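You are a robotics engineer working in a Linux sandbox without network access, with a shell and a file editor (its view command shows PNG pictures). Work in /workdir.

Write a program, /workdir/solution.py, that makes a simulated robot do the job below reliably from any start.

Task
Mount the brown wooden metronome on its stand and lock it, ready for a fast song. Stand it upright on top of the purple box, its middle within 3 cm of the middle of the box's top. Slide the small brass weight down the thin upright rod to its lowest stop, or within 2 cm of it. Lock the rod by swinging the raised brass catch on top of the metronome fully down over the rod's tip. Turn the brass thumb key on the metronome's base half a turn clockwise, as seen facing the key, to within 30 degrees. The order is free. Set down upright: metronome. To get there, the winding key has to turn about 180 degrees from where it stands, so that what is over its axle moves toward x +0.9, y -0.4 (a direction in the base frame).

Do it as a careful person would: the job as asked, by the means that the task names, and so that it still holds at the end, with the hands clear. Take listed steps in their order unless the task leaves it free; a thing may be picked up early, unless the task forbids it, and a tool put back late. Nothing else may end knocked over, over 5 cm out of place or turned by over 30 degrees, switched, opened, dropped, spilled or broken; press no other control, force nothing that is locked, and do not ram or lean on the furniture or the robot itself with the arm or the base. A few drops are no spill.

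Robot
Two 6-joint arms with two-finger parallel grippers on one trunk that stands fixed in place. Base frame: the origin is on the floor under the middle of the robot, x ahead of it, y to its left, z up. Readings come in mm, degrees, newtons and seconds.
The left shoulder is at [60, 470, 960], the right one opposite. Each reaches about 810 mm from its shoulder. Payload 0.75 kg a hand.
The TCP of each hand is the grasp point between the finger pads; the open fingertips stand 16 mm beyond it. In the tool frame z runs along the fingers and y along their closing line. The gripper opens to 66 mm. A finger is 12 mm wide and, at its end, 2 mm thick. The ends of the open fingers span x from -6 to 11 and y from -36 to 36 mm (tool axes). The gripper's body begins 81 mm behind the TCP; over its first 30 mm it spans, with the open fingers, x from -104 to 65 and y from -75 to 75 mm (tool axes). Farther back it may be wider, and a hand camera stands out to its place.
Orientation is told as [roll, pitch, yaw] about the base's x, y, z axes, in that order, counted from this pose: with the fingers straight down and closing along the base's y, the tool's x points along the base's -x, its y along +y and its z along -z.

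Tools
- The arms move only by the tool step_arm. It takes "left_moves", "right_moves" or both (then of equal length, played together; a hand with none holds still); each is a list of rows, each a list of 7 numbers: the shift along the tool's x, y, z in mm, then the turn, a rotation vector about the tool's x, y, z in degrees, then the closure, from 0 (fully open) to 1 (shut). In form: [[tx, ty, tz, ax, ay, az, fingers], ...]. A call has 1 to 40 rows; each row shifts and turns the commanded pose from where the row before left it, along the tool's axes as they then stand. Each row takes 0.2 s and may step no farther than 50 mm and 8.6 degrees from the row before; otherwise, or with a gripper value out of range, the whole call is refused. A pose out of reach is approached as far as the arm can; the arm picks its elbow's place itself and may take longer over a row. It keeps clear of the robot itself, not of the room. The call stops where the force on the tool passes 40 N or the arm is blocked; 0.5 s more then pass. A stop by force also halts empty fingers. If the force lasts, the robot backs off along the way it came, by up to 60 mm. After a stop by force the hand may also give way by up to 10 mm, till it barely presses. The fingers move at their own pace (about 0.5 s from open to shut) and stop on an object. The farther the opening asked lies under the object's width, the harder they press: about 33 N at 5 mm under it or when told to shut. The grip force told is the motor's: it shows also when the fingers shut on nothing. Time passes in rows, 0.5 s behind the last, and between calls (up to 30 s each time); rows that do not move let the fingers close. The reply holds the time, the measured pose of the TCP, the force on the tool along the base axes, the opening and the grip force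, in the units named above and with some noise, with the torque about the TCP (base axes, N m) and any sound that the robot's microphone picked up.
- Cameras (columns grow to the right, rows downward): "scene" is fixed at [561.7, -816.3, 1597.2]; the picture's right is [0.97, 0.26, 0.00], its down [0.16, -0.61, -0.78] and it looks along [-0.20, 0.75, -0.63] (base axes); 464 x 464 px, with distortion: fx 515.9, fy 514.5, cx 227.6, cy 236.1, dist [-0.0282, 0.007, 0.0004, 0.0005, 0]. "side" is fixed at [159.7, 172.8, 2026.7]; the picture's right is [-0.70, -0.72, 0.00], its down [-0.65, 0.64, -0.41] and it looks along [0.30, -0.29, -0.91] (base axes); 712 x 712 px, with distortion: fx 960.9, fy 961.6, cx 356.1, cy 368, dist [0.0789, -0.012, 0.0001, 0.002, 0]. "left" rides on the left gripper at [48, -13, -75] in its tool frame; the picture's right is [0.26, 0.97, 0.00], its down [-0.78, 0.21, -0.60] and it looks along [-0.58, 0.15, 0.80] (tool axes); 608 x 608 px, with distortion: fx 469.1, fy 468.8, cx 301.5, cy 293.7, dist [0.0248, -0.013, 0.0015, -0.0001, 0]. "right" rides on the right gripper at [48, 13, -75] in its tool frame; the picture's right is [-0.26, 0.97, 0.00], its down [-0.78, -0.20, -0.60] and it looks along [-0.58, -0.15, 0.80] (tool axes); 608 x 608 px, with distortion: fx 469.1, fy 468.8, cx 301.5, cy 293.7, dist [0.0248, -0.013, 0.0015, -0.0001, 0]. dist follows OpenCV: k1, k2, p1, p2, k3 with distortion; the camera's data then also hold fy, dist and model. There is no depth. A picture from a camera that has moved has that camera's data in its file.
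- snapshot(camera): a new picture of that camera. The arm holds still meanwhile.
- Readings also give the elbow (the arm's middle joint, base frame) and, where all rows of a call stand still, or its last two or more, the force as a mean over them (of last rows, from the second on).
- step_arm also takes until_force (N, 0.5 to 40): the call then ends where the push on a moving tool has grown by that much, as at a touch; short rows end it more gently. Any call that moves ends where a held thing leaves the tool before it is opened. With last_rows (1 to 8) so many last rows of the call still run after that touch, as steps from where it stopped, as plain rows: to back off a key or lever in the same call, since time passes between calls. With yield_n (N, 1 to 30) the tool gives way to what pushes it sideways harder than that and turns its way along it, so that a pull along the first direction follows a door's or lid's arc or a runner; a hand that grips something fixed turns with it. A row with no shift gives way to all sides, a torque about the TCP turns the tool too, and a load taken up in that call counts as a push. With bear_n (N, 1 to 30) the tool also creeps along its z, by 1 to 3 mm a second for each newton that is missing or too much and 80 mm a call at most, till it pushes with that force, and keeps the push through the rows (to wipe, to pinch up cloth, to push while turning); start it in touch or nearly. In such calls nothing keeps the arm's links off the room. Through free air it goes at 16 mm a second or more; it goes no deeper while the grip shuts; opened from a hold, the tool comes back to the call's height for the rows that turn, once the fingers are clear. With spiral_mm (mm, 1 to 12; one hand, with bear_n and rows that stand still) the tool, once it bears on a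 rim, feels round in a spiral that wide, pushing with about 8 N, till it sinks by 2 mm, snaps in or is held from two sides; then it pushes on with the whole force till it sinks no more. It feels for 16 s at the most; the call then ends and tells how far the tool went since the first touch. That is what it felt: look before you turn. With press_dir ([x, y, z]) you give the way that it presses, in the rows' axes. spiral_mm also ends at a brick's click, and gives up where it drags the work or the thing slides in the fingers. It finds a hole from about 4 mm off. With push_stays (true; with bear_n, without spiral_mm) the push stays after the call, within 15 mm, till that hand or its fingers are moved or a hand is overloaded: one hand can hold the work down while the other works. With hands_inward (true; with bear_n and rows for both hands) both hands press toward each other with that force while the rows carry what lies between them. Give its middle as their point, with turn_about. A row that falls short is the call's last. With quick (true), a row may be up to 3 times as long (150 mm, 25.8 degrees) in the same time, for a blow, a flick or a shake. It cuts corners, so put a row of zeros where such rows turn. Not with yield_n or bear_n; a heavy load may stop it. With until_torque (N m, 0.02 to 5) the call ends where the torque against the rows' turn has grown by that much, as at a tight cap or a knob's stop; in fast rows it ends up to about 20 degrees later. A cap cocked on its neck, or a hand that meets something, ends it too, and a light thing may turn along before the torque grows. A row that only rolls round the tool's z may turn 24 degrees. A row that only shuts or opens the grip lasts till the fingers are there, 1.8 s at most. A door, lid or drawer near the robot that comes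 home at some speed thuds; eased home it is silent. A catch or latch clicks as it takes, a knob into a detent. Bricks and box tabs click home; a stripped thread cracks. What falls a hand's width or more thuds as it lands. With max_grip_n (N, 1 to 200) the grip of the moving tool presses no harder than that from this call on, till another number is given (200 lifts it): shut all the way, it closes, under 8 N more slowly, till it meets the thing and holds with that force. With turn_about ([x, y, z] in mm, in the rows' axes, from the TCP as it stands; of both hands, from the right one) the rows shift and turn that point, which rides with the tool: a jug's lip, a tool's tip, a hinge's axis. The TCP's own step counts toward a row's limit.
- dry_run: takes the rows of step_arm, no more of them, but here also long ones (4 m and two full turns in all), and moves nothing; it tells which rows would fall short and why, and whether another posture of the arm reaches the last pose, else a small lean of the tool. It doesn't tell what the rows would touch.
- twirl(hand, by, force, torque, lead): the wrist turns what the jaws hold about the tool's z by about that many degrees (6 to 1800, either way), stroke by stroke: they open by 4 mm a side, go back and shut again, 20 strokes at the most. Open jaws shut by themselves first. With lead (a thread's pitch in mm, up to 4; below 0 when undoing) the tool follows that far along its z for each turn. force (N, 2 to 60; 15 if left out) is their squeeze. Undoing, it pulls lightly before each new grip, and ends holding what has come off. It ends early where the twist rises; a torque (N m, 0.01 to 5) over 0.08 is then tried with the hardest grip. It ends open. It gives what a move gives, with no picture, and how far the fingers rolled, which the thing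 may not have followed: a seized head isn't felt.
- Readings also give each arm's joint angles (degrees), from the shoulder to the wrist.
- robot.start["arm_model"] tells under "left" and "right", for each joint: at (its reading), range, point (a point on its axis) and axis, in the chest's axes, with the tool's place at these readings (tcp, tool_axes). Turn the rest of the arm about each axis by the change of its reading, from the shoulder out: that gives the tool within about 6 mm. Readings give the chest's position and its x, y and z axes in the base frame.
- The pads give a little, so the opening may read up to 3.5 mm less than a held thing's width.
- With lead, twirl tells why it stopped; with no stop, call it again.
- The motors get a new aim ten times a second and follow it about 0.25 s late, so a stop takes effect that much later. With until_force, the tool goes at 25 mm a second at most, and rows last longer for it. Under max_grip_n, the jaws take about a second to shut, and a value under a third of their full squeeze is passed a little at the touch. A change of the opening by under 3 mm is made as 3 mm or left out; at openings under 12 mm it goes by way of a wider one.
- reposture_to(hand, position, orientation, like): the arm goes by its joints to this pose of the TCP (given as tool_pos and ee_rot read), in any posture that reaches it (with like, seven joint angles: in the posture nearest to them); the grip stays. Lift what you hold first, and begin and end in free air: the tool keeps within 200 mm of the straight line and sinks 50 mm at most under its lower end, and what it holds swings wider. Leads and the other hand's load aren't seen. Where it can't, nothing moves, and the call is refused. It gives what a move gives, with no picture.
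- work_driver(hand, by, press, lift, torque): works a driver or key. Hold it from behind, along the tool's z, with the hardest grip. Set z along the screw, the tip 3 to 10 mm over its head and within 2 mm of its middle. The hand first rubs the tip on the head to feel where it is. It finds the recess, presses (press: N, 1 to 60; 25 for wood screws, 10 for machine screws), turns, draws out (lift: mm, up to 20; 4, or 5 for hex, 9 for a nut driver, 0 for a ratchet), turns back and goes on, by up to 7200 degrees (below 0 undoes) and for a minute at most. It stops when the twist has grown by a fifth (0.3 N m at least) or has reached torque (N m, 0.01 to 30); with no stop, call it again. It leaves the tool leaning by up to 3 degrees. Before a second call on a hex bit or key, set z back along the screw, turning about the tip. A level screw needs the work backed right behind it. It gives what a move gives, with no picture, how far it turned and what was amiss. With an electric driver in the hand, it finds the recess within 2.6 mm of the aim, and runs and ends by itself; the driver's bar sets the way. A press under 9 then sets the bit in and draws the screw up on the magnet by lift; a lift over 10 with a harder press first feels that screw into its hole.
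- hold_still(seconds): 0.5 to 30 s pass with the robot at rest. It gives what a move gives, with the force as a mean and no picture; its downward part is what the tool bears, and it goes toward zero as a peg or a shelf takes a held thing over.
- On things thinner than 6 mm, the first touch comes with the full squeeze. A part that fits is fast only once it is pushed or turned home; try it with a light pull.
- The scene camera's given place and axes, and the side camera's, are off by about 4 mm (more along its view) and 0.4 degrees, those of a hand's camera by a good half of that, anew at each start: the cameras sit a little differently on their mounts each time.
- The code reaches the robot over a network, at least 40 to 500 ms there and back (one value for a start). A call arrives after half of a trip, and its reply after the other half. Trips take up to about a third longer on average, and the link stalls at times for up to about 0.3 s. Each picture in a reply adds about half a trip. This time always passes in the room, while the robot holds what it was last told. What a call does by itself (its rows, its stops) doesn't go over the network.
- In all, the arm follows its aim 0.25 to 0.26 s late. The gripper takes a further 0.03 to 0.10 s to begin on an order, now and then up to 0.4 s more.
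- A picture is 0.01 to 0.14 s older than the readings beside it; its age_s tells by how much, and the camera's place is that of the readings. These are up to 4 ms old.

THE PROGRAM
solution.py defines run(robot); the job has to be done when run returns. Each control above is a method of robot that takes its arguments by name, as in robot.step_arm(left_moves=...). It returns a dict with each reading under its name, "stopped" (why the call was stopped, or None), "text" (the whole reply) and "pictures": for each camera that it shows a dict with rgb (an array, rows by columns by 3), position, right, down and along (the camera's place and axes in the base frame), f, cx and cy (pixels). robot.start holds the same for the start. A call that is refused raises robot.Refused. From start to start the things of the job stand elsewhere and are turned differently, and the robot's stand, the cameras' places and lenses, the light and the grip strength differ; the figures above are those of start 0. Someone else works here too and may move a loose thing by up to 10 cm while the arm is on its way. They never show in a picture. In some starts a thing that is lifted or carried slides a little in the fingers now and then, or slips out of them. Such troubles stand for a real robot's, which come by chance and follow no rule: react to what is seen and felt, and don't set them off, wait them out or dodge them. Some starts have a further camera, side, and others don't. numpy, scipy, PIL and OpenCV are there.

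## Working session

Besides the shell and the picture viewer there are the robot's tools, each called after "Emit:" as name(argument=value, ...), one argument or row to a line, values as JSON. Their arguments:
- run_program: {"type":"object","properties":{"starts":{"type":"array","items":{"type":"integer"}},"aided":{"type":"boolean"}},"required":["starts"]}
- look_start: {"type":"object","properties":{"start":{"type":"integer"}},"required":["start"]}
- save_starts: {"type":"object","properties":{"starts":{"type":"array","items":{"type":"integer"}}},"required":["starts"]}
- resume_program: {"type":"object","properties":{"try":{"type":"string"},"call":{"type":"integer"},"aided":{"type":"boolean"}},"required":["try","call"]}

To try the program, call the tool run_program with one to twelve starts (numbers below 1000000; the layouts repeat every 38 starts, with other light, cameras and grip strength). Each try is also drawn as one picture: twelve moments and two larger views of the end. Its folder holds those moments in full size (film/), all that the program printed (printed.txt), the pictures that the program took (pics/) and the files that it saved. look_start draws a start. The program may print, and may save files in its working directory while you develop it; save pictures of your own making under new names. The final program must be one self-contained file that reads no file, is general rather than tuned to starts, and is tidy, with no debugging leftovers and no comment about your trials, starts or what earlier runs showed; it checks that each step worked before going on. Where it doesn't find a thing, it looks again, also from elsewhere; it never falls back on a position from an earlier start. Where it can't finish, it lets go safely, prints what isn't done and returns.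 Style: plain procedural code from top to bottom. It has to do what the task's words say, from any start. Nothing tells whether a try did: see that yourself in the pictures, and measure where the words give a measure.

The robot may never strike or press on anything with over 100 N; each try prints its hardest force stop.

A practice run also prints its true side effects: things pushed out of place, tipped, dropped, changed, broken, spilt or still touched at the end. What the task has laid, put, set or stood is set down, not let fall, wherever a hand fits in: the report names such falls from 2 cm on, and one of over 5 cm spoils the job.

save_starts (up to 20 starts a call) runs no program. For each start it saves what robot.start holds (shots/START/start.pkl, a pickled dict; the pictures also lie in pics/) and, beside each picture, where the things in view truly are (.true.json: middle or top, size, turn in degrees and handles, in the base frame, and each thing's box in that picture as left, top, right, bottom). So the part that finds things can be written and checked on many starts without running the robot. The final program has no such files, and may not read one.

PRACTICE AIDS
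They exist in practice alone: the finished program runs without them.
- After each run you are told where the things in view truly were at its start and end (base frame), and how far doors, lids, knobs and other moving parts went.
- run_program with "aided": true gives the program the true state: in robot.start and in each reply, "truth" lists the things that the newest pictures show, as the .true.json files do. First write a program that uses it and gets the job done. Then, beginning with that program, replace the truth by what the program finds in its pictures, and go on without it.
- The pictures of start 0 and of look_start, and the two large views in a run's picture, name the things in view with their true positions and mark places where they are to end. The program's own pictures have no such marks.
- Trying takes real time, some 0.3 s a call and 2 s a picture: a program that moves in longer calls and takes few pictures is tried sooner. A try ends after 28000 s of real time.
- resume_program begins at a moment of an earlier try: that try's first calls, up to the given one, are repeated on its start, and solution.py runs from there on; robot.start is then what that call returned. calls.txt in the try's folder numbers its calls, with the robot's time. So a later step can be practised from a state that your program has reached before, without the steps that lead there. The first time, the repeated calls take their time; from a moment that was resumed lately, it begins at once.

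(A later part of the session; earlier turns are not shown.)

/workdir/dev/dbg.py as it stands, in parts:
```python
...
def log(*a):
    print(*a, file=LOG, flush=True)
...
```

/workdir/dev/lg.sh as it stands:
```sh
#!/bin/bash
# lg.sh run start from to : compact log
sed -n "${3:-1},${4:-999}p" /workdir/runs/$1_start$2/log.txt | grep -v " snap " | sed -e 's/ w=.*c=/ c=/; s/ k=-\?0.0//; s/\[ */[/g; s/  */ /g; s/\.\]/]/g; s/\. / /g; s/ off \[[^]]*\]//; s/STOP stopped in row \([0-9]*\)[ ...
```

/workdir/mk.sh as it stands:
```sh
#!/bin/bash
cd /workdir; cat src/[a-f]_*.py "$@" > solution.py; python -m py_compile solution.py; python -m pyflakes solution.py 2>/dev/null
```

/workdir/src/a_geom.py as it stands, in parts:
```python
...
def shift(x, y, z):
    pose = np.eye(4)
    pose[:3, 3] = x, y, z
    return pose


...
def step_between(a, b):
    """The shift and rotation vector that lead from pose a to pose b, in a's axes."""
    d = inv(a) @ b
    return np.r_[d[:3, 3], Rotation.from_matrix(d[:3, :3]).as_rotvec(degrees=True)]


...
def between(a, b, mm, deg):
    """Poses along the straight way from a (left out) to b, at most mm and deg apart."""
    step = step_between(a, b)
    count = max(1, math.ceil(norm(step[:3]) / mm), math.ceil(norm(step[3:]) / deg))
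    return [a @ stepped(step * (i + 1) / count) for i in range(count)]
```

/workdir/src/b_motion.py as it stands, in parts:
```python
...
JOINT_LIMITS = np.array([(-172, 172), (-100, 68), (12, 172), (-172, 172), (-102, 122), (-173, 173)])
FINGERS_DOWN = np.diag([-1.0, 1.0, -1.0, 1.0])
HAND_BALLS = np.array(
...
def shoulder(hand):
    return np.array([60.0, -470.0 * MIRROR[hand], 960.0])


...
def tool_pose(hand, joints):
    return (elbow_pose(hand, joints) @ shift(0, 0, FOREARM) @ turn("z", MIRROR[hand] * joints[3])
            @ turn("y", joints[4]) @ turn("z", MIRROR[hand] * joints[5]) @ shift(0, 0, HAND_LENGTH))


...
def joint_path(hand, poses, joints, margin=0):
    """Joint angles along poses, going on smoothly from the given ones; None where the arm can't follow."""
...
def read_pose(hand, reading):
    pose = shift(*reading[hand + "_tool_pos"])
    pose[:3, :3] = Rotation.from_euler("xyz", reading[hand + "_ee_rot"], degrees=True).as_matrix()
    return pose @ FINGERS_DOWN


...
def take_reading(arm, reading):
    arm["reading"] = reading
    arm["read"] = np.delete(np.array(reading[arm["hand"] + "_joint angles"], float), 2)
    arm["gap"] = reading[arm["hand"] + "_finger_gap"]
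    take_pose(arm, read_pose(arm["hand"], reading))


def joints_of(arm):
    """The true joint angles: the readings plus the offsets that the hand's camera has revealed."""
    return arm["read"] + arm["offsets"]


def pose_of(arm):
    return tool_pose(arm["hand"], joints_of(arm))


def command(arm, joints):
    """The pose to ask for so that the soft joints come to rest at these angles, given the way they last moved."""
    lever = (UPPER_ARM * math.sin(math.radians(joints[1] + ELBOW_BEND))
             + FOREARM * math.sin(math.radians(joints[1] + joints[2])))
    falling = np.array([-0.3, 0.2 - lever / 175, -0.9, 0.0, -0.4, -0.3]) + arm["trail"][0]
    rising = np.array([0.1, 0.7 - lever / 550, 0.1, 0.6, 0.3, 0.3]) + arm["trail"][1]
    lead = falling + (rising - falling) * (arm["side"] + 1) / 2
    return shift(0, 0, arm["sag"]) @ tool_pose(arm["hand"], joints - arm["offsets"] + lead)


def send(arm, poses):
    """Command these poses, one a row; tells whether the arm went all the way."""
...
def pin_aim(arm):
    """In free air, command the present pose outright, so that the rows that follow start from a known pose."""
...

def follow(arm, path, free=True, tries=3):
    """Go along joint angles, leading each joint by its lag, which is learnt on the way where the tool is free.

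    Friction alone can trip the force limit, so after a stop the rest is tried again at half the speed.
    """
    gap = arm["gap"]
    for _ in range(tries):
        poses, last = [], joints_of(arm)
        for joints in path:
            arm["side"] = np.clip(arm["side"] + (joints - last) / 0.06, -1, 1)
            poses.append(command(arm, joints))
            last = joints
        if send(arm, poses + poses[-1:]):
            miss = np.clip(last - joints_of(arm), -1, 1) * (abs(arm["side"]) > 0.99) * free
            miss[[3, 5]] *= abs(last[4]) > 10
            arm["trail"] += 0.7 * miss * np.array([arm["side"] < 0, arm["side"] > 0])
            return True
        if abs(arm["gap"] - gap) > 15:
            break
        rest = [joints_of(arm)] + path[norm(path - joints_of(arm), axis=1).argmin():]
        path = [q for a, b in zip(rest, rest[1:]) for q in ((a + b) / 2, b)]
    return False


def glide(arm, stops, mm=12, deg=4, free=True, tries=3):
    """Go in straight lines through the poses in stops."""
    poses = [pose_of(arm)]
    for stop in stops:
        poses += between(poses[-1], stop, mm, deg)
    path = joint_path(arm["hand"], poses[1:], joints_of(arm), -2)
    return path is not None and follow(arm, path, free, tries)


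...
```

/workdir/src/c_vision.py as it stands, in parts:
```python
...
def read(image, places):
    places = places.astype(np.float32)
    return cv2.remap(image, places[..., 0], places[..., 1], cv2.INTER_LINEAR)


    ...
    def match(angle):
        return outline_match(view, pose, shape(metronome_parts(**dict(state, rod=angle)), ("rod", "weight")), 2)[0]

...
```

```bash
cd /workdir; for s in 0 8 12; do echo == $s; grep -n -E "STOP|thud|t[1-9][0-9]+ B|set_down False" runs/008_start$s/log.txt | head -3 | cut -c1-60; done; n=$(grep -n -m1 "STOP" runs/008_start8/log.txt | cut -d: -f1); dev/lg.sh 008 8 $((n-7)) $((n+16))
```

```text
== 0
275:  #206 t=542.7 l 3r f=[-4  8 -4] gap=54.6 z=1128 q=[  59
276:  #207 t=544.7 l 6r f=[-5  8 -4] gap=54.6 z=1128 q=[  59
277:  #208 t=546.8 l 10r f=[-2  5 -2] gap=54.6 z=1128 q=[  5
== 8
75:  #58 t=133.2 r 14r f=[-14 -14  -2] gap=44.6 z=1136 q=[ 4
76:  #59 t=135.1 r 28r f=[-16 -16  -3] gap=44.6 z=1140 q=[ 4
77:  #60 t=136.6 r 40r f=[-3 -3 -1] gap=44.6 z=1137 q=[ 42  
== 12
66:  #50 t=104.6 l 5r f=[-6  4 -3] gap=47.3 z=1078 q=[ 48  3
67:  #51 t=106.4 l 10r f=[-4  3 -1] gap=47.3 z=1083 q=[ 48  
68:  #52 t=107.8 l 18r f=[-3  3 -2] gap=47.3 z=1080 q=[ 48  
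box #53 0.46 [572 61] true [565.0, 62.0, 912.0]
 #54 r 2r f=[22 18 -8] gap=44.8 z=1139 q=[42 38 54 -91 -19 89] | M [570 58 1060] y-31 t1 B [565 62] c=-0.0 p=0.0 
 #55 r 2r f=[22 22 -9] gap=44.8 z=1139 q=[42 38 55 -90 -20 88] | M [569 58 1061] y-30 t1 B [565 62] c=-0.0 p=0.0 
 #56 r 2r f=[20 17 -13] gap=44.8 z=1139 q=[42 38 55 -90 -20 88] | M [570 57 1061] y-30 t1 B [565 62] c=-0.0 p=0.0 
 #57 r 2r f=[26 22 -15] gap=44.8 z=1138 q=[42 38 55 -89 -19 87] | M [570 57 1060] y-31 t1 B [565 62] c=-0.0 p=0.0 
 #58 r 14r f=[-14 -14 -2] gap=44.6 z=1136 q=[42 37 56 -87 -20 85] | M [570 55 1058] y-30 t0 B [565 62] c=-0.0 p=-0.2 STOP3 force
 #59 r 28r f=[-16 -16 -3] gap=44.6 z=1140 q=[42 37 57 -85 -20 82] | M [568 58 1061] y-30 t1 B [565 62] c=-0.0 p=-0.2 STOP6 force
 #60 r 40r f=[-3 -3 -1] gap=44.6 z=1137 q=[42 37 57 -84 -20 83] | M [564 60 1059] y-30 t1 B [565 62] c=-0.0 p=-0.1 STOP4 force
 #61 r 17r f=[16 13 -4] gap=44.6 z=1140 q=[35 10 100 -58 -32 53] | M [495 -68 1061] y-31 t1 B [565 62] c=-0.0 p=-0.0 
 #62 r 2r f=[10 8 -2] gap=65.7 z=1152 q=[35 9 100 -58 -32 53] | M [278 59 922] y140 t105 B [565 62] c=0.6 p=0.4 
 #64 r 23r f=[1 1 -9] gap=65.7 z=1158 q=[0 -20 91 -2 108 0] | M [279 61 920] y144 t105 B [565 62] c=0.7 p=-0.4 
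SURVEY 0.2 metronome 0.45 [294 48 880] -43 box 0.86 [559 62 880] 168 | M [279 61 920] y144 t105 B [565 62] c=0.7 p=-0.4
 #67 l 9r f=[-8 8 -18] gap=65.7 z=1290 q=[44 -5 50 -3 116 19] | M [279 61 920] y144 t105 B [565 62] c=0.7 p=-0.4 
 #68 r 9r f=[-6 -8 -19] gap=65.7 z=1291 q=[46 -6 51 -10 116 17] | M [279 61 920] y144 t105 B [565 62] c=0.7 p=-0.4 
SURVEY 0.2 metronome 0.46 [295 48 880] -44 box 0.87 [559 62 880] 168 | M [279 61 920] y144 t105 B [565 62] c=0.7 p=-0.4
SURVEY 2 metronome 0.40 [1025 -357 880] 151 box 0.30 [549 68 880] 167 | M [279 61 920] y144 t105 B [565 62] c=0.7 p=-0.4
```

```bash
cd /workdir; for s in 0 12; do echo == $s; n=$(grep -n -m1 -E "t[1-9][0-9]+ B" runs/008_start$s/log.txt | cut -d: -f1); dev/lg.sh 008 $s $((n-12)) $((n+2)); done
```

```text
== 0
 #437 l 8r f=[-20 16 -2] gap=66.1 z=1069 q=[35 40 59 -96 -56 82] | M [487 -50 993] y2 t0 B [467 118] c=79.9 p=0.3 
 #438 l 2r f=[-4 4 3] gap=49.0 z=1069 q=[35 40 59 -96 -55 82] | M [486 -51 993] y2 t0 B [467 118] c=79.9 p=0.4 
 #439 l 13r f=[-26 17 -13] gap=48.6 z=1150 q=[35 41 42 -107 -59 102] | M [485 -52 1072] y1 t1 B [467 118] c=79.9 p=0.4 
 #440 l 16r f=[-20 15 -11] gap=48.6 z=1126 q=[34 40 46 -107 -61 100] | M [487 -36 1048] y0 t4 B [467 118] c=79.9 p=1.1 STOP3 force
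 #441 l 32r f=[26 -10 -1] gap=48.6 z=1171 q=[17 26 64 -99 -83 86] | M [479 117 1095] y-8 t1 B [467 118] c=79.9 p=0.7 
box #443 0.68 [454 120] true [467.0, 118.0, 912.0]
 #444 l 17r f=[-25 19 -13] gap=48.6 z=1197 q=[35 41 35 -108 -60 107] | M [483 -51 1119] y1 t1 B [467 118] c=79.9 p=0.1 
 #445 l 31r f=[-18 12 -11] gap=48.6 z=1175 q=[35 40 39 -108 -58 103] | M [489 -51 1097] y2 t2 B [467 118] c=79.9 p=0.1 STOP6 force
 #446 l 3r f=[6 -4 -5] gap=48.6 z=1182 q=[35 40 38 -108 -58 103] | M [490 -51 1103] y2 t2 B [467 118] c=79.9 p=0.1 
set_down True dz 111.3
 #447 l 2r f=[21 -12 4] gap=66.1 z=1184 q=[35 40 38 -108 -58 103] | M [615 181 924] y-117 t105 B [466 119] c=80.0 p=6.7 heard: thud
 #448 l 28r f=[17 -7 -4] gap=66.1 z=1029 q=[18 30 86 -91 -72 60] | M [621 181 920] y-109 t105 B [466 119] c=80.0 p=9.5 
 #449 l 2r f=[16 -7 -4] gap=66.1 z=1029 q=[18 30 87 -91 -72 60] | M [621 181 920] y-109 t105 B [466 119] c=80.0 p=9.5 
== 12
 #298 r 2r f=[31 19 -4] gap=55.0 z=1132 q=[32 37 51 -118 -31 118] | M [601 -9 1057] y-122 t2 B [630 183] c=-0.0 p=0.2 
 #299 r 2r f=[-26 -14 -11] gap=55.0 z=1124 q=[32 37 52 -118 -31 118] | M [600 -11 1049] y-122 t3 B [630 183] c=-0.0 p=0.1 STOP2 force
 #300 r 4r f=[-10 -5 -5] gap=55.0 z=1122 q=[32 37 52 -117 -31 117] | M [600 -11 1047] y-122 t2 B [630 183] c=-0.0 p=0.1 STOP3 force
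 #301 r 6r f=[-17 -9 -7] gap=55.0 z=1128 q=[32 37 52 -117 -30 118] | M [602 -10 1053] y-122 t2 B [630 183] c=-0.0 p=0.0 STOP6 force
 #302 r 9r f=[-22 -13 -9] gap=55.0 z=1115 q=[31 37 54 -114 -30 115] | M [601 -13 1040] y-122 t3 B [630 183] c=-0.0 p=0.0 STOP3 force
 #303 r 16r f=[-23 -14 -8] gap=55.0 z=1121 q=[32 37 53 -116 -30 117] | M [600 -10 1046] y-122 t2 B [630 183] c=-0.0 p=-0.0 STOP5 force
 #304 r 28r f=[-24 -14 -8] gap=55.0 z=1125 q=[32 37 53 -115 -30 116] | M [603 -10 1050] y-123 t2 B [630 183] c=-0.0 p=-0.1 STOP5 force
 #305 r 17r f=[-18 -10 -6] gap=55.0 z=1095 q=[31 36 58 -111 -29 110] | M [597 -16 1020] y-122 t4 B [630 183] c=-0.0 p=-0.2 STOP3 force
 #306 r 34r f=[-21 -12 -8] gap=55.0 z=1095 q=[31 36 58 -113 -30 112] | M [596 -18 1020] y-122 t4 B [630 183] c=-0.0 p=-0.4 STOP6 force
 #307 r 40r f=[22 12 -3] gap=55.0 z=1135 q=[26 18 82 -95 -32 91] | M [552 -87 1062] y-122 t0 B [630 183] c=-0.0 p=-0.4 
 #308 r 26r f=[19 10 -3] gap=55.0 z=1134 q=[22 9 95 -90 -37 84] | M [523 -137 1062] y-122 t0 B [630 183] c=-0.0 p=-0.3 
 #309 r 2r f=[20 7 -3] gap=65.8 z=1135 q=[22 9 96 -90 -37 83] | M [524 -137 1018] y-128 t1 B [630 183] c=80.0 p=-0.7 heard: click
 #311 r 27r f=[0 1 -10] gap=66.0 z=1159 q=[0 -20 91 -1 110 4] | M [969 -465 45] y19 t103 B [630 183] c=80.0 p=-0.7 heard: thud
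```

```bash
cd /workdir; cat > dev/t17.py <<'E'
import re,glob,sys,numpy as np
R=[]
for f in sorted(glob.glob('/workdir/runs/'+sys.argv[1]+'/log.txt')):
    prev={}; out=[]
    for l in open(f):
        m=re.match(r'\s+#(\d+) t=\S+ (\w) (\d+)r f=\[(.*?)\] gap=(\S+) z=(\S+) q=\[(.*?)\]',l)
        if not m: continue
        q=np.array(m[7].split(),int); F=np.linalg.norm(np.array(m[4].split(),int)); h=m[2]; load=40<float(m[5])<60; stop='STOP' in l and 'force' in l
        p=prev.get(h)
        if p is not None:
            R.append((q[2],load,np.sign(q[2]-p[0][2]),F,stop))
            if stop and not p[1]: out.append(f"{h}{'L' if load else 'u'}{p[0][2]}>{q[2]}")
        prev[h]=(q,stop)
    if out: print(f.split('/')[-2],' '.join(out))
R=np.array(R,float)
for load in (0,1):
  for sg in (-1,0,1):
    print('load',load,'dir',sg,' '.join(f"{a}:{R[k,3].max():.0f}({k.sum()})" for a in range(40,100,5) for k in [(R[:,0]>=a)&(R[:,0]<a+5)&(R[:,1]==load)&(R[:,2]==sg)&(R[:,4]==0)] if k.any()))
E
python dev/t17.py '008*'; W=170 dev/lg.sh 008 12 56 76
```

```text
008_start0 lL52>52 lL50>56 lL51>57 lL42>46 lL35>39
008_start12 lL70>70 lu52>55 lL62>63 lL70>70 lL49>51 lL50>51 lL49>51 lL49>50 lL52>52 lL51>51 lL44>47 rL51>52
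008_start8 rL55>56
load 0 dir -1 45:17(1) 50:25(10) 55:26(5) 60:29(9) 65:24(13) 70:22(18) 75:22(18) 80:21(21) 85:19(20) 90:18(66) 95:18(23)
load 0 dir 0 50:28(5) 55:6(1) 60:24(8) 65:23(4) 70:21(10) 75:24(10) 80:21(8) 85:22(9) 90:18(5) 95:18(6)
load 0 dir 1 55:2(1) 60:26(2) 65:25(1) 70:28(10) 75:25(6) 80:22(7) 85:23(9) 90:21(30) 95:21(12)
load 1 dir -1 40:34(4) 45:35(6) 50:33(12) 55:28(5) 60:30(15) 65:27(3) 70:27(12) 75:23(7) 80:21(6) 85:19(2) 90:17(5) 95:15(8)
load 1 dir 0 40:32(2) 50:36(12) 55:37(9) 60:35(9) 65:30(7) 70:36(14) 75:27(6) 80:23(5) 85:18(2) 90:24(9) 95:22(6)
load 1 dir 1 40:17(1) 50:37(3) 55:32(3) 60:28(3) 65:27(7) 70:27(11) 75:19(5) 80:25(14) 85:21(3) 90:22(5) 95:22(11)
sight #42 0.85/2299 change [1.8 0.5 2.9 -0.4 -0.2 -0.4] at [561 -36 880 -123]
box #44 0.93 [631 181] true [630.0, 183.0, 912.0]
 #45 l 6r f=[-13 14 0] gap=66.0 z=1068 q=[50 29 84 45 -29 -36] | M [555 -41 993] y-124 t0 B [630 183] c=-0.0 p=-0.2 
 #46 l 5r f=[-16 14 0] gap=66.0 z=1066 q=[48 35 75 49 -26 -41] | M [555 -41 993] y-124 t0 B [630 183] c=-0.0 p=-0.2 
 #47 l 2r f=[-13 12 1] gap=47.3 z=1066 q=[48 35 75 48 -26 -40] | M [555 -41 993] y-124 t0 B [630 183] c=-0.0 p=-0.0 
 #48 l 7r f=[5 -6 -17] gap=47.3 z=1079 q=[48 35 70 62 -21 -55] | M [559 -42 1004] y-124 t2 B [630 183] c=-0.0 p=-0.0 
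 #49 l 5r f=[16 -16 -16] gap=47.3 z=1080 q=[48 35 70 62 -21 -55] | M [558 -43 1005] y-124 t2 B [630 183] c=-0.0 p=-0.0 
 #50 l 5r f=[-6 4 -3] gap=47.3 z=1078 q=[48 34 70 63 -21 -56] | M [557 -43 1003] y-124 t2 B [630 183] c=-0.0 p=-0.0 STOP5 force
 #51 l 10r f=[-4 3 -1] gap=47.3 z=1083 q=[48 34 70 63 -21 -55] | M [559 -43 1008] y-123 t1 B [630 183] c=-0.0 p=-0.0 STOP7 force
 #52 l 18r f=[-3 3 -2] gap=47.3 z=1080 q=[48 34 70 64 -20 -57] | M [557 -43 1005] y-124 t2 B [630 183] c=-0.0 p=-0.0 STOP5 force
 #53 l 8r f=[5 -4 4] gap=47.0 z=1068 q=[48 35 76 45 -28 -36] | M [556 -41 994] y-124 t2 B [630 183] c=-0.0 p=-0.0 
 #54 l 3r f=[3 -4 0] gap=47.0 z=1069 q=[48 35 76 45 -29 -36] | M [555 -39 995] y-123 t1 B [630 183] c=-0.0 p=-0.0 
set_down True dz 3.1
 #55 l 2r f=[3 -1 -1] gap=66.0 z=1071 q=[48 35 76 44 -29 -35] | M [553 -40 993] y-123 t0 B [630 183] c=0.1 p=0.4 
 #56 l 19r f=[10 -14 -7] gap=66.0 z=998 q=[55 21 116 36 -53 -20] | M [553 -40 993] y-123 t0 B [630 183] c=0.1 p=0.4 
 #57 l 2r f=[10 -12 -7] gap=66.0 z=998 q=[55 21 116 36 -53 -20] | M [553 -40 993] y-123 t0 B [630 183] c=0.1 p=0.4 
sight #58 0.83/1713 change [-1.4 -0.4 -0.2 0 0.1 2.5] at [562 -36 881 -121]
```

```bash
cd /workdir; cat > dev/e6.py <<'E'
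def run(robot):
    hand = "right"; r = robot.start
    arm = {"robot": robot, "hand": hand, "aim": read_pose(hand, r), "aim_known": False, "closure": 1.0, "sag": 0.0, "side": np.zeros(6), "trail": np.zeros((2, 6)), "offsets": np.zeros(6)}
    take_reading(arm, r); pin_aim(arm)
    c = arm["read"].copy(); q0 = c.copy(); out = open("exp.txt", "w")
    np.set_printoptions(suppress=True, linewidth=200, precision=2)
    def go(j, d, n):
        nonlocal c
        for _ in range(n):
            a = c.copy(); c[j] += d
            ok = send(arm, [tool_pose(hand, q) for q in np.linspace(a, c, 3)[1:]] + [tool_pose(hand, c)] * 3)
            R = arm["reading"]; W = np.r_[R[hand + "_ft_force"], R[hand + "_torque"]]; T = tool_pose(hand, arm["read"]); tau = []
            for e in np.eye(6):
                U = tool_pose(hand, arm["read"] + 0.01 * e); s = step_between(T, U)
                tau.append((W[:3] @ T[:3, :3] @ s[:3] / 1000 + W[3:] @ T[:3, :3] @ np.radians(s[3:])) / np.radians(0.01))
            print(j, ok, "q", (arm["read"] - q0)[[1, 2, 4]], "lead", (c - arm["read"])[[0, 1, 2, 4]], "tau", np.array(tau)[[0, 1, 2, 4]], "F", round(norm(W[:3])), file=out, flush=True)
            if not ok: c = arm["read"].copy()
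    print(q0, file=out)
    go(1, -1.5, 6); go(1, 1.0, 4); go(2, -1, 3); go(2, 1, 6); go(1, -1, 5); go(2, 1.5, 2)
E
./mk.sh dev/e6.py; sed -n 50,58p runs/008_start8/calls.txt
```

```text
50 121.5 s step_arm
51 125.0 s step_arm
52 125.4 s snapshot
53 125.9 s snapshot
54 127.9 s step_arm
55 129.2 s step_arm
56 130.4 s step_arm
57 131.7 s step_arm
58 133.2 s step_arm
```

Emit:
resume_program(
  try="008_start8",
  call=57,
)

```text
start 8: the program ran to its end; ended at 182 s after 27 calls; force stops 1, the hardest at 40 N; side effects: metronome is still touched; picture: runs/009_start8/film.png
truly, at the start (base frame, mm): metronome middle [416.0, 1.0, 993.0], turned 65.0 degrees; pedal box middle [565.0, 62.0, 912.0], turned 167.0 degrees; metronome weight middle [441.0, -11.0, 1033.0], slid to 45.0 (shut 0.0, open 90.0); metronome catch middle [431.0, -6.0, 1119.0], turned to 80.0 degrees (shut 0.0, open 80.0); winding key middle [483.0, -3.0, 910.0], turned to -0.0 degrees (shut 0.0, open 360.0)
truly, at the end (base frame, mm): metronome middle [565.0, 48.0, 1060.0], turned -31.0 degrees; pedal box middle [565.0, 62.0, 912.0], turned 167.0 degrees; metronome weight middle [549.0, 22.0, 1098.0], slid to 44.4 (shut 0.0, open 90.0); metronome catch middle [548.0, 19.0, 1165.0], turned to -0.0 degrees (shut 0.0, open 80.0); winding key middle [557.0, -14.0, 973.0], turned to 0.0 degrees (shut 0.0, open 360.0); metronome pendulum middle [550.0, 23.0, 1084.0], turned to 0.0 degrees (shut -28.0, open 28.0); ink pad middle [920.0, 20.0, 888.0], turned 0.0 degrees; teaspoon middle [860.0, 260.0, 887.0], turned -80.0 degrees
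truly, parts that move: metronome weight slides from 0 (shut) to 90 (open) mm: 45 at the start, 44.4 to 45 on the way, 44.4 at the end; metronome catch turns from 0 (shut) to 80 (open) degrees: 80 at the start, -0 to 80 on the way, -0 at the end; winding key turns from 0 (shut) to 360 (open) degrees: -0 at the start, -0 to -0 on the way, 0 at the end; metronome pendulum turns from -28 (shut) to 28 (open) degrees: 0 at the start, -0.4 to 0.1 on the way, 0 at the end
The right arm was stopped in row 3 (right hand): the force on the tool passed its limit at 40 N (the readings are from after the stop); the commanded pose is now the measured one
```

```bash
cd /workdir; sed 's/  */ /g; s/True//' runs/009_start8/exp.txt; sed -n 1,3p /dev/null; dev/lg.sh 008 8 62 70
```

```text
[ 41.8 37.53 55.72 -87.61 -19.18 85.65]
1  q [ 0. -0. -0.02] lead [ 0.02 -1.5 0. 0.02] tau [-1.24 1.83 -0.67 1.03] F 13
1  q [-0.23 0.37 -0.03] lead [ 0.02 -2.77 -0.37 0.03] tau [-1.59 6.29 1.05 1.49] F 22
1  q [-0.44 0.63 -0. ] lead [ 0.01 -4.06 -0.63 0. ] tau [-1.61 10.95 3.54 1.68] F 28
1  q [-0.55 0.52 -0.01] lead [ 0.02 -5.45 -0.52 0.01] tau [-2.19 13.56 4.78 2.18] F 33
1 False q [-0.68 0.72 0.01] lead [ 0.02 -6.82 -0.72 -0.01] tau [ 0.3 0.69 0.94 -0.3 ] F 3
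1  q [-0.68 0.82 0. ] lead [ 0. -1.51 -0.09 0.01] tau [-0.6 5.71 2.37 0.74] F 12
1  q [-0.65 0.88 0.01] lead [-0.01 -0.53 -0.16 0.01] tau [-1.06 2.22 0.53 0.61] F 7
1  q [-0.53 0.71 0.03] lead [ 0.07 0.34 0.01 -0.01] tau [-0.24 -1.67 0.23 -0.58] F 10
1  q [-0.41 0.52 0.03] lead [ 0.07 1.23 0.21 -0.02] tau [-0.17 -5.3 -0.79 -1.14] F 20
1  q [-0.31 0.61 -0.02] lead [0.09 2.12 0.11 0.04] tau [ 0.26 -8.32 -4.15 -0.73] F 14
2  q [-0.01 0.05 0.04] lead [ 0.04 1.83 -0.33 -0.03] tau [-0.01 -6.27 -1.95 -1.01] F 17
2  q [ 0.46 -0.89 0.11] lead [-0.02 1.35 -0.39 -0.1 ] tau [ 0.83 -5.64 -0.9 -1.26] F 20
2  q [ 0.86 -1.49 0.13] lead [-0.05 0.95 -0.79 -0.12] tau [ 1.66 -4.37 -0.2 -1.4 ] F 19
2  q [ 1. -1.51 -0.03] lead [-0. 0.81 0.24 0.04] tau [-0.09 -2.21 -1.47 -0.12] F 3
2  q [ 0.76 -1.2 0.08] lead [ 0. 1.05 0.93 -0.07] tau [-1.07 -2.39 -3.43 0.72] F 14
2  q [ 0.33 -0.32 0.02] lead [ 0.03 1.48 1.05 -0.01] tau [-1.82 -4.27 -4.66 0.79] F 15
2  q [-0.14 0.26 0.01] lead [0.08 1.95 1.46 0.01] tau [-1.77 -5.16 -5.77 0.66] F 18
2  q [-0.84 1.31 0.24] lead [ 0.04 2.66 1.41 -0.23] tau [ 0.33 -9.06 -6.46 0.1 ] F 12
2  q [-1.39 2.1 0.03] lead [ 0.15 3.21 1.63 -0.02] tau [ -0.51 -10.95 -7.96 0.2 ] F 16
1  q [-1.53 2.14 0.06] lead [ 0.14 2.35 1.59 -0.05] tau [-0.45 -8.55 -7. 0.5 ] F 15
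1  q [-1.63 2.31 0.05] lead [ 0.14 1.44 1.41 -0.04] tau [-1.32 -4.64 -5.2 0.44] F 16
1  q [-1.87 2.74 -0.09] lead [0.17 0.69 0.98 0.1 ] tau [-0.62 -1.76 -3.96 1.13] F 19
1  q [-2.22 2.95 0.03] lead [ 0.18 0.03 0.77 -0.02] tau [-1.16 1.9 -1.48 0.83] F 18
1  q [-2.55 3.48 0.12] lead [ 0.19 -0.63 0.25 -0.11] tau [-1.08 3.24 0.08 0.68] F 14
2  q [-3.03 4.05 0.27] lead [ 0.15 -0.15 1.17 -0.26] tau [-1.74 1.97 -1.39 1.53] F 17
2  q [-4.09 5.78 0.11] lead [ 0.29 0.9 0.95 -0.1 ] tau [-1.6 -2.58 -4.68 1.31] F 19
 #46 r 2r f=[-1 -2 -8] gap=65.9 z=1064 q=[38 16 107 -62 -52 47] | M [420 5 993] y-9 t0 B [565 62] c=-0.0 p=-0.4 
 #47 r 5r f=[-9 -12 0] gap=65.9 z=1063 q=[41 20 101 -61 -49 48] | M [420 5 993] y-9 t0 B [565 62] c=-0.0 p=-0.4 
 #48 r 2r f=[-4 -6 2] gap=47.9 z=1064 q=[41 20 101 -60 -49 48] | M [420 5 993] y-9 t0 B [565 62] c=-0.0 p=-0.2 
 #49 r 12r f=[1 1 -13] gap=44.8 z=1140 q=[41 14 92 -75 -42 68] | M [421 7 1064] y-11 t1 B [565 62] c=-0.0 p=0.1 
 #50 r 2r f=[14 16 -5] gap=44.8 z=1146 q=[41 14 92 -76 -42 68] | M [422 4 1070] y-11 t1 B [565 62] c=-0.0 p=0.1 
 #51 r 13r f=[-16 -15 -4] gap=44.8 z=1142 q=[42 38 54 -91 -20 90] | M [569 59 1064] y-30 t1 B [565 62] c=-0.0 p=0.0 
box #53 0.46 [572 61] true [565.0, 62.0, 912.0]
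```

```bash
cd /workdir; python - <<'E'
p='src/b_motion.py'; s=open(p).read()
s=s.replace('''    lead = falling + (rising - falling) * (arm["side"] + 1) / 2
    return shift(0, 0, arm["sag"]) @ tool_pose(arm["hand"], joints - arm["offsets"] + lead)
''','''    lead = falling + (rising - falling) * (arm["side"] + 1) / 2
    if arm["load"]:
        lead += arm["load"] * COMPLIANCE * levers(arm["hand"], joints)
    return tool_pose(arm["hand"], joints - arm["offsets"] + lead)
''')
s=s.replace('''def command(arm''','''def levers(hand, joints):
    """For each joint, the lever in metres that a weight in the hand has."""
    heights = [tool_pose(hand, joints + d)[2, 3] for d in 0.01 * np.eye(6)]
    return (heights - tool_pose(hand, joints)[2, 3]) / math.radians(0.01) / 1000


def command(arm''')
s=s.replace('''FINGERS_DOWN =''','''COMPLIANCE = np.array([0, 0.3, 0.3, 0.6, 0.6, 0.6])  # degrees per N m
FINGERS_DOWN =''')
a=s.index("def follow"); b=s.index("def glide")
s=s[:a]+'''def stairs(path):
    """The same way, begun in small stairs on which shoulder and elbow lift together and then sink together.

    When they work against each other in a stretched arm, their friction alone reads as a large force.
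    """
    eased, count = [], 0
    for a, b in zip(path, path[1:]):
        fine = np.linspace(a, b, math.ceil(abs(b - a)[1] / 0.8) + 1)
        for u, v in zip(fine, fine[1:]) if count < 10 else ():
            top = np.r_[v[0], np.minimum(u, v)[1:3] - 0.15, v[3:]]
            eased += [top, top, top, v, v]
            count += 1
        eased.append(b)
    return eased


def follow(arm, path, free=True, tries=4):
    """Go along joint angles, leading each joint by its lag, which is learnt on the way where the tool is free."""
    gap, rows = arm["gap"], path
    for _ in range(tries):
        poses, last = [], joints_of(arm)
        for joints in rows:
            arm["side"] = np.clip(arm["side"] + (joints - last) / 0.06, -1, 1)
            poses.append(command(arm, joints))
            last = joints
        if send(arm, poses + poses[-1:]):
            miss = np.clip(last - joints_of(arm), -1, 1) * (abs(arm["side"]) > 0.99) * free
            miss[[3, 5]] *= abs(last[4]) > 10
            arm["trail"] += 0.7 * miss * np.array([arm["side"] < 0, arm["side"] > 0])
            return True
        if abs(arm["gap"] - gap) > 15:
            break
        path = path[norm(path - joints_of(arm), axis=1).argmin():]
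        rows = stairs([joints_of(arm)] + path)
    return False


'''+s[b:]
s=s.replace("free=True, tries=3):","free=True, tries=4):")
open(p,'w').write(s)
E
cat > dev/e6.py <<'E'
import pickle
def run(robot):
    r = robot.start; hand = "right" if r["right_finger_gap"] < 60 else "left"
    arm = {"robot": robot, "hand": hand, "aim": read_pose(hand, r), "aim_known": False, "closure": 1.0, "load": 5.0, "side": np.zeros(6), "trail": np.zeros((2, 6)), "offsets": np.zeros(6)}
    take_reading(arm, r); pin_aim(arm); out = open("exp.txt", "w"); data = []
    np.set_printoptions(suppress=True, linewidth=200, precision=1)
    P = pose_of(arm); P[2, 3] = 1066; back = shoulder(hand) - P[:3, 3]; back[2] = 0; far = norm(back); back /= far
    for d, z in ((far, 100), (700, 100), (600, 100), (740, 100), (740, 140), (740, 100), (520, 120), (660, 95), (730, 95), (650, 130), (450, 100), (550, 100)):
        goal = shift(*(back * (far - d) + (0, 0, z))) @ P
        path = joint_path(hand, between(pose_of(arm), goal, 14, 4), joints_of(arm), -2)
        if path is None: print("unreachable", d, z, file=out); continue
        ok = follow(arm, path, False); miss = path[-1] - joints_of(arm)
        data.append((hand, path[-1], arm["side"].copy(), miss, ok)); pickle.dump(data, open("d.pkl", "wb"))
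        print(round(d), z, ok, "q", path[-1].round(), "side", arm["side"], "miss", miss, "dz", round((pose_of(arm) - goal)[2, 3]), "F", round(norm(arm["reading"][hand + "_ft_force"])), arm["gap"], file=out, flush=True)
E
./mk.sh dev/e6.py
```

```text
(no output)
```

Emit:
resume_program(
  try="008_start8",
  call=57,
)

```text
start 8: the program ran to its end; ended at 241 s after 40 calls; force stops 36, the hardest at 40 N; side effects: metronome is still touched; picture: runs/010_start8/film.png
truly, at the start (base frame, mm): metronome middle [416.0, 1.0, 993.0], turned 65.0 degrees; pedal box middle [565.0, 62.0, 912.0], turned 167.0 degrees; metronome weight middle [441.0, -11.0, 1033.0], slid to 45.0 (shut 0.0, open 90.0); metronome catch middle [431.0, -6.0, 1119.0], turned to 80.0 degrees (shut 0.0, open 80.0); winding key middle [483.0, -3.0, 910.0], turned to -0.0 degrees (shut 0.0, open 360.0)
truly, at the end (base frame, mm): metronome middle [576.0, 57.0, 1062.0], turned -31.0 degrees; pedal box middle [565.0, 62.0, 912.0], turned 167.0 degrees; metronome weight middle [561.0, 32.0, 1100.0], slid to 43.6 (shut 0.0, open 90.0); metronome catch middle [560.0, 31.0, 1168.0], turned to -0.0 degrees (shut 0.0, open 80.0); winding key middle [568.0, -8.0, 978.0], turned to -0.0 degrees (shut 0.0, open 360.0); metronome pendulum middle [562.0, 33.0, 1087.0], turned to 0.0 degrees (shut -28.0, open 28.0); teaspoon middle [860.0, 260.0, 887.0], turned -80.0 degrees; ink pad middle [920.0, 20.0, 888.0], turned 0.0 degrees
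truly, parts that move: metronome weight slides from 0 (shut) to 90 (open) mm: 45 at the start, 43.6 to 45 on the way, 43.6 at the end; metronome catch turns from 0 (shut) to 80 (open) degrees: 80 at the start, -0 to 80 on the way, -0 at the end; winding key turns from 0 (shut) to 360 (open) degrees: -0 at the start, -0 to -0 on the way, -0 at the end; metronome pendulum turns from -28 (shut) to 28 (open) degrees: 0 at the start, 0 to 0.4 on the way, 0 at the end
as stopped in row 6 (right hand): the force on the tool passed its limit at 40 N (the readings are from after the stop); the commanded pose is now the measured one
The right arm was stopped in row 11 (right hand): the force on the tool passed its limit at 40 N (the readings are from after the stop); the commanded pose is now the measured one
The right arm was stopped in row 3 (right hand): the force on the tool passed its limit at 40 N (the readings are from after the stop); the commanded pose is now the measured one
The right arm was stopped in row 17 (right hand): the force on the tool passed its limit at 40 N (the readings are from after the stop); the commanded pose is now the measured one
The right arm was stopped in row 13 (right hand): the force on the tool passed its limit at 40 N (the readings are from after the stop); the commanded pose is now the measured one
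The right arm was stopped in row 12 (right hand): the force on the tool passed its limit at 40 N (the readings are from after the stop); the commanded pose is now the measured one
The right arm was stopped in row 4 (right hand): the force on the tool passed its limit at 40 N (the readings are from after the stop); the commanded pose is now the measured one
The right arm was stopped in row 20 (right hand): the force on the tool passed its limit at 40 N (the readings are from after the stop); the commanded pose is now the measured one
The right arm was stopped in row 13 (right hand): the force on the tool passed its limit at 40 N (the readings are from after the stop); the commanded pose is now the measured one
The right arm was stopped in row 7 (right hand): the force on the tool passed its limit at 40 N (the readings are from after the stop); the commanded pose is now the measured one
The right arm was stopped in row 4 (right hand): the force on the tool passed its limit at 40 N (the readings are from after the stop); the commanded pose is now the measured one
The right arm was stopped in row 21 (right hand): the force on the tool passed its limit at 40 N (the readings are from after the stop); the commanded pose is now the measured one
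The right arm was stopped in row 17 (right hand): the force on the tool passed its limit at 40 N (the readings are from after the stop); the commanded pose is now the measured one
The right arm was stopped in row 21 (right hand): the force on the tool passed its limit at 40 N (the readings are from after the stop); the commanded pose is now the measured one
```

Emit:
resume_program(
  try="008_start12",
  call=47,
)

```text
start 12: the program ran to its end; ended at 197 s after 41 calls; force stops 36, the hardest at 40 N; side effects: metronome is still touched; picture: runs/011_start12/film.png
truly, at the start (base frame, mm): metronome middle [511.0, -174.0, 993.0], turned -108.0 degrees; pedal box middle [630.0, 183.0, 912.0], turned 5.0 degrees; metronome weight middle [484.0, -165.0, 1033.0], slid to 45.0 (shut 0.0, open 90.0); metronome catch middle [495.0, -169.0, 1119.0], turned to 80.0 degrees (shut 0.0, open 80.0); winding key middle [444.0, -178.0, 910.0], turned to -0.0 degrees (shut 0.0, open 360.0); metronome pendulum middle [485.0, -166.0, 1018.0], turned to 0.0 degrees (shut -28.0, open 28.0)
truly, at the end (base frame, mm): metronome middle [590.0, -74.0, 1002.0], turned -122.0 degrees; pedal box middle [630.0, 183.0, 912.0], turned 5.0 degrees; metronome weight middle [568.0, -57.0, 1042.0], slid to 43.6 (shut 0.0, open 90.0); metronome catch middle [572.0, -56.0, 1110.0], turned to -0.0 degrees (shut 0.0, open 80.0); winding key middle [521.0, -64.0, 922.0], turned to 0.0 degrees (shut 0.0, open 360.0); metronome pendulum middle [569.0, -58.0, 1029.0], turned to -0.4 degrees (shut -28.0, open 28.0); ink pad middle [920.0, -80.0, 888.0], turned 0.0 degrees; teaspoon middle [860.0, 160.0, 887.0], turned -80.0 degrees
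truly, parts that move: metronome weight slides from 0 (shut) to 90 (open) mm: 45 at the start, 43.6 to 45 on the way, 43.6 at the end; metronome catch turns from 0 (shut) to 80 (open) degrees: 80 at the start, -0 to 80 on the way, -0 at the end; winding key turns from 0 (shut) to 360 (open) degrees: -0 at the start, -0 to -0 on the way, 0 at the end; metronome pendulum turns from -28 (shut) to 28 (open) degrees: 0 at the start, -0.4 to 0.3 on the way, -0.4 at the end
measured one
The left arm was stopped in row 11 (left hand): the force on the tool passed its limit at 40 N (the readings are from after the stop); the commanded pose is now the measured one
The left arm was stopped in row 13 (left hand): the force on the tool passed its limit at 40 N (the readings are from after the stop); the commanded pose is now the measured one
The left arm was stopped in row 3 (left hand): the force on the tool passed its limit at 40 N (the readings are from after the stop); the commanded pose is now the measured one
The left arm was stopped in row 14 (left hand): the force on the tool passed its limit at 40 N (the readings are from after the stop); the commanded pose is now the measured one
The left arm was stopped in row 6 (left hand): the force on the tool passed its limit at 40 N (the readings are from after the stop); the commanded pose is now the measured one
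The left arm was stopped in row 10 (left hand): the force on the tool passed its limit at 40 N (the readings are from after the stop); the commanded pose is now the measured one
The left arm was stopped in row 3 (left hand): the force on the tool passed its limit at 40 N (the readings are from after the stop); the commanded pose is now the measured one
The left arm was stopped in row 11 (left hand): the force on the tool passed its limit at 40 N (the readings are from after the stop); the commanded pose is now the measured one
The left arm was stopped in row 13 (left hand): the force on the tool passed its limit at 40 N (the readings are from after the stop); the commanded pose is now the measured one
The left arm was stopped in row 7 (left hand): the force on the tool passed its limit at 40 N (the readings are from after the stop); the commanded pose is now the measured one
The left arm was stopped in row 3 (left hand): the force on the tool passed its limit at 40 N (the readings are from after the stop); the commanded pose is now the measured one
The left arm was stopped in row 11 (left hand): the force on the tool passed its limit at 40 N (the readings are from after the stop); the commanded pose is now the measured one
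The left arm was stopped in row 19 (left hand): the force on the tool passed its limit at 40 N (the readings are from after the stop); the commanded pose is now the measured one
The left arm was stopped in row 11 (left hand): the force on the tool passed its limit at 40 N (the readings are from after the stop); the commanded pose is now the measured one
```

```bash
cd /workdir; for d in runs/01[01]_*; do sed 's/  */ /g; s/\. / /g; s/\[ /[/g; s/\.\]/]/g' $d/exp.txt; done
```

```text
722 100 True q [42 37 50 -103 -20 102] side [0 0.2 -1 -1 -1 1 ] miss [0 -0 0.3 -0.4 -0.1 0.1] dz 2 F 13 44.8
700 100 False q [42 32 60 -92 -19 90] side [0 0 0 0 0 0] miss [-0 -4.6 6 4.4 0.4 -5 ] dz -10 F 5 44.6
600 100 False q [40 11 92 -64 -23 60] side [0 0 0 0 0 0] miss [-1.2 -24.1 33.7 25.8 -3.3 -28.2] dz -26 F 3 44.6
740 100 True q [42 44 39 -116 -21 116] side [1 1 -1 -1 -1 1] miss [0.1 1.7 0.6 -0.4 -0.1 -0.2] dz 28 F 25 43.6
740 140 True q [42 50 20 -138 -29 141] side [1 1 -1 -1 -1 1] miss [0 2.7 -1.5 -1.7 -0.9 1.4] dz 27 F 22 43.6
740 100 False q [42 44 39 -116 -21 116] side [0 0 0 0 0 0] miss [0.1 -3.5 8.8 10.9 3.2 -11.9] dz 10 F 3 42.3
520 120 False q [39 -4 108 -65 -25 61] side [0 0 0 0 0 0] miss [-3.1 -50.9 73 53.6 -2.9 -57.9] dz -26 F 25 42.3
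660 95 False q [41 23 76 -74 -21 71] side [0 0 0 0 0 0] miss [-0.5 -22.6 35.5 32.4 -0.7 -34.5] dz -14 F 11 42.3
730 95 False q [42 40 47 -106 -20 105] side [0 0 0 0 0 0] miss [0.2 -4.3 5.1 -2.6 0 2.5] dz -9 F 2 42.1
650 130 False q [41 20 73 -88 -20 86] side [0 0 0 0 0 0] miss [-0.5 -22.8 29.2 9.8 -0.1 -10.8] dz -40 F 3 42.1
450 100 False q [36 -16 124 -60 -29 55] side [0 0 0 0 0 0] miss [-5 -56.7 73.9 27.1 -8.9 -31.1] dz -18 F 8 42.1
550 100 False q [39 2 104 -59 -25 55] side [0 0 0 0 0 0] miss [-2 -35.5 48.5 19.9 -5.1 -22.8] dz -20 F 9 42.1
695 100 False q [48 30 63 85 -19 -80] side [0 0 0 0 0 0] miss [-0 -3.5 2.5 -2.1 0.4 1.6] dz -24 F 6 37.2
700 100 True q [48 31 61 88 -19 -82] side [-0.2 1 1 1 1 -1 ] miss [0.2 -1.9 0.8 -0.2 -0.3 0.2] dz -17 F 31 33.8
600 100 False q [50 11 93 60 -23 -53] side [0 0 0 0 0 0] miss [1.4 -21.9 29.5 -23 -4.7 23.7] dz -31 F 7 33.8
740 100 True q [48 43 40 114 -20 -110] side [-1 1 -1 1 -1 -1] miss [0.3 1.4 1.4 -1.1 0.1 0.8] dz 29 F 26 33.6
740 140 True q [48 48 24 136 -27 -135] side [1 1 -1 1 -1 -1] miss [0.1 0.5 2.7 -1.9 0.7 2 ] dz 25 F 23 33.6
740 100 False q [48 43 40 114 -20 -110] side [0 0 0 0 0 0] miss [0.2 -5.3 14.6 -19 4.8 19 ] dz 25 F 26 33.1
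520 120 False q [51 -4 108 62 -24 -54] side [0 0 0 0 0 0] miss [3.3 -53.8 77.2 -61.4 -2.6 62.9] dz -37 F 12 32.4
660 95 False q [49 23 76 70 -20 -63] side [0 0 0 0 0 0] miss [0.8 -27 37.9 -39.1 -0.7 36.6] dz -58 F 4 32.4
730 95 False q [48 40 48 103 -19 -99] side [0 0 0 0 0 0] miss [0 -8.8 8.6 -3.5 0.4 -0.6] dz -44 F 23 32.2
650 130 False q [49 20 74 84 -19 -78] side [0 0 0 0 0 0] miss [1 -27.9 33.1 -14.8 -0.4 11.5] dz -76 F 3 31.9
450 100 False q [53 -16 124 57 -28 -48] side [0 0 0 0 0 0] miss [5.5 -62.2 79.2 -30.6 -9.5 29.5] dz -48 F 10 31.7
550 100 False q [51 2 105 56 -25 -48] side [0 0 0 0 0 0] miss [2.6 -42.2 54.8 -22.9 -6.2 20 ] dz -54 F 6 31.2
```

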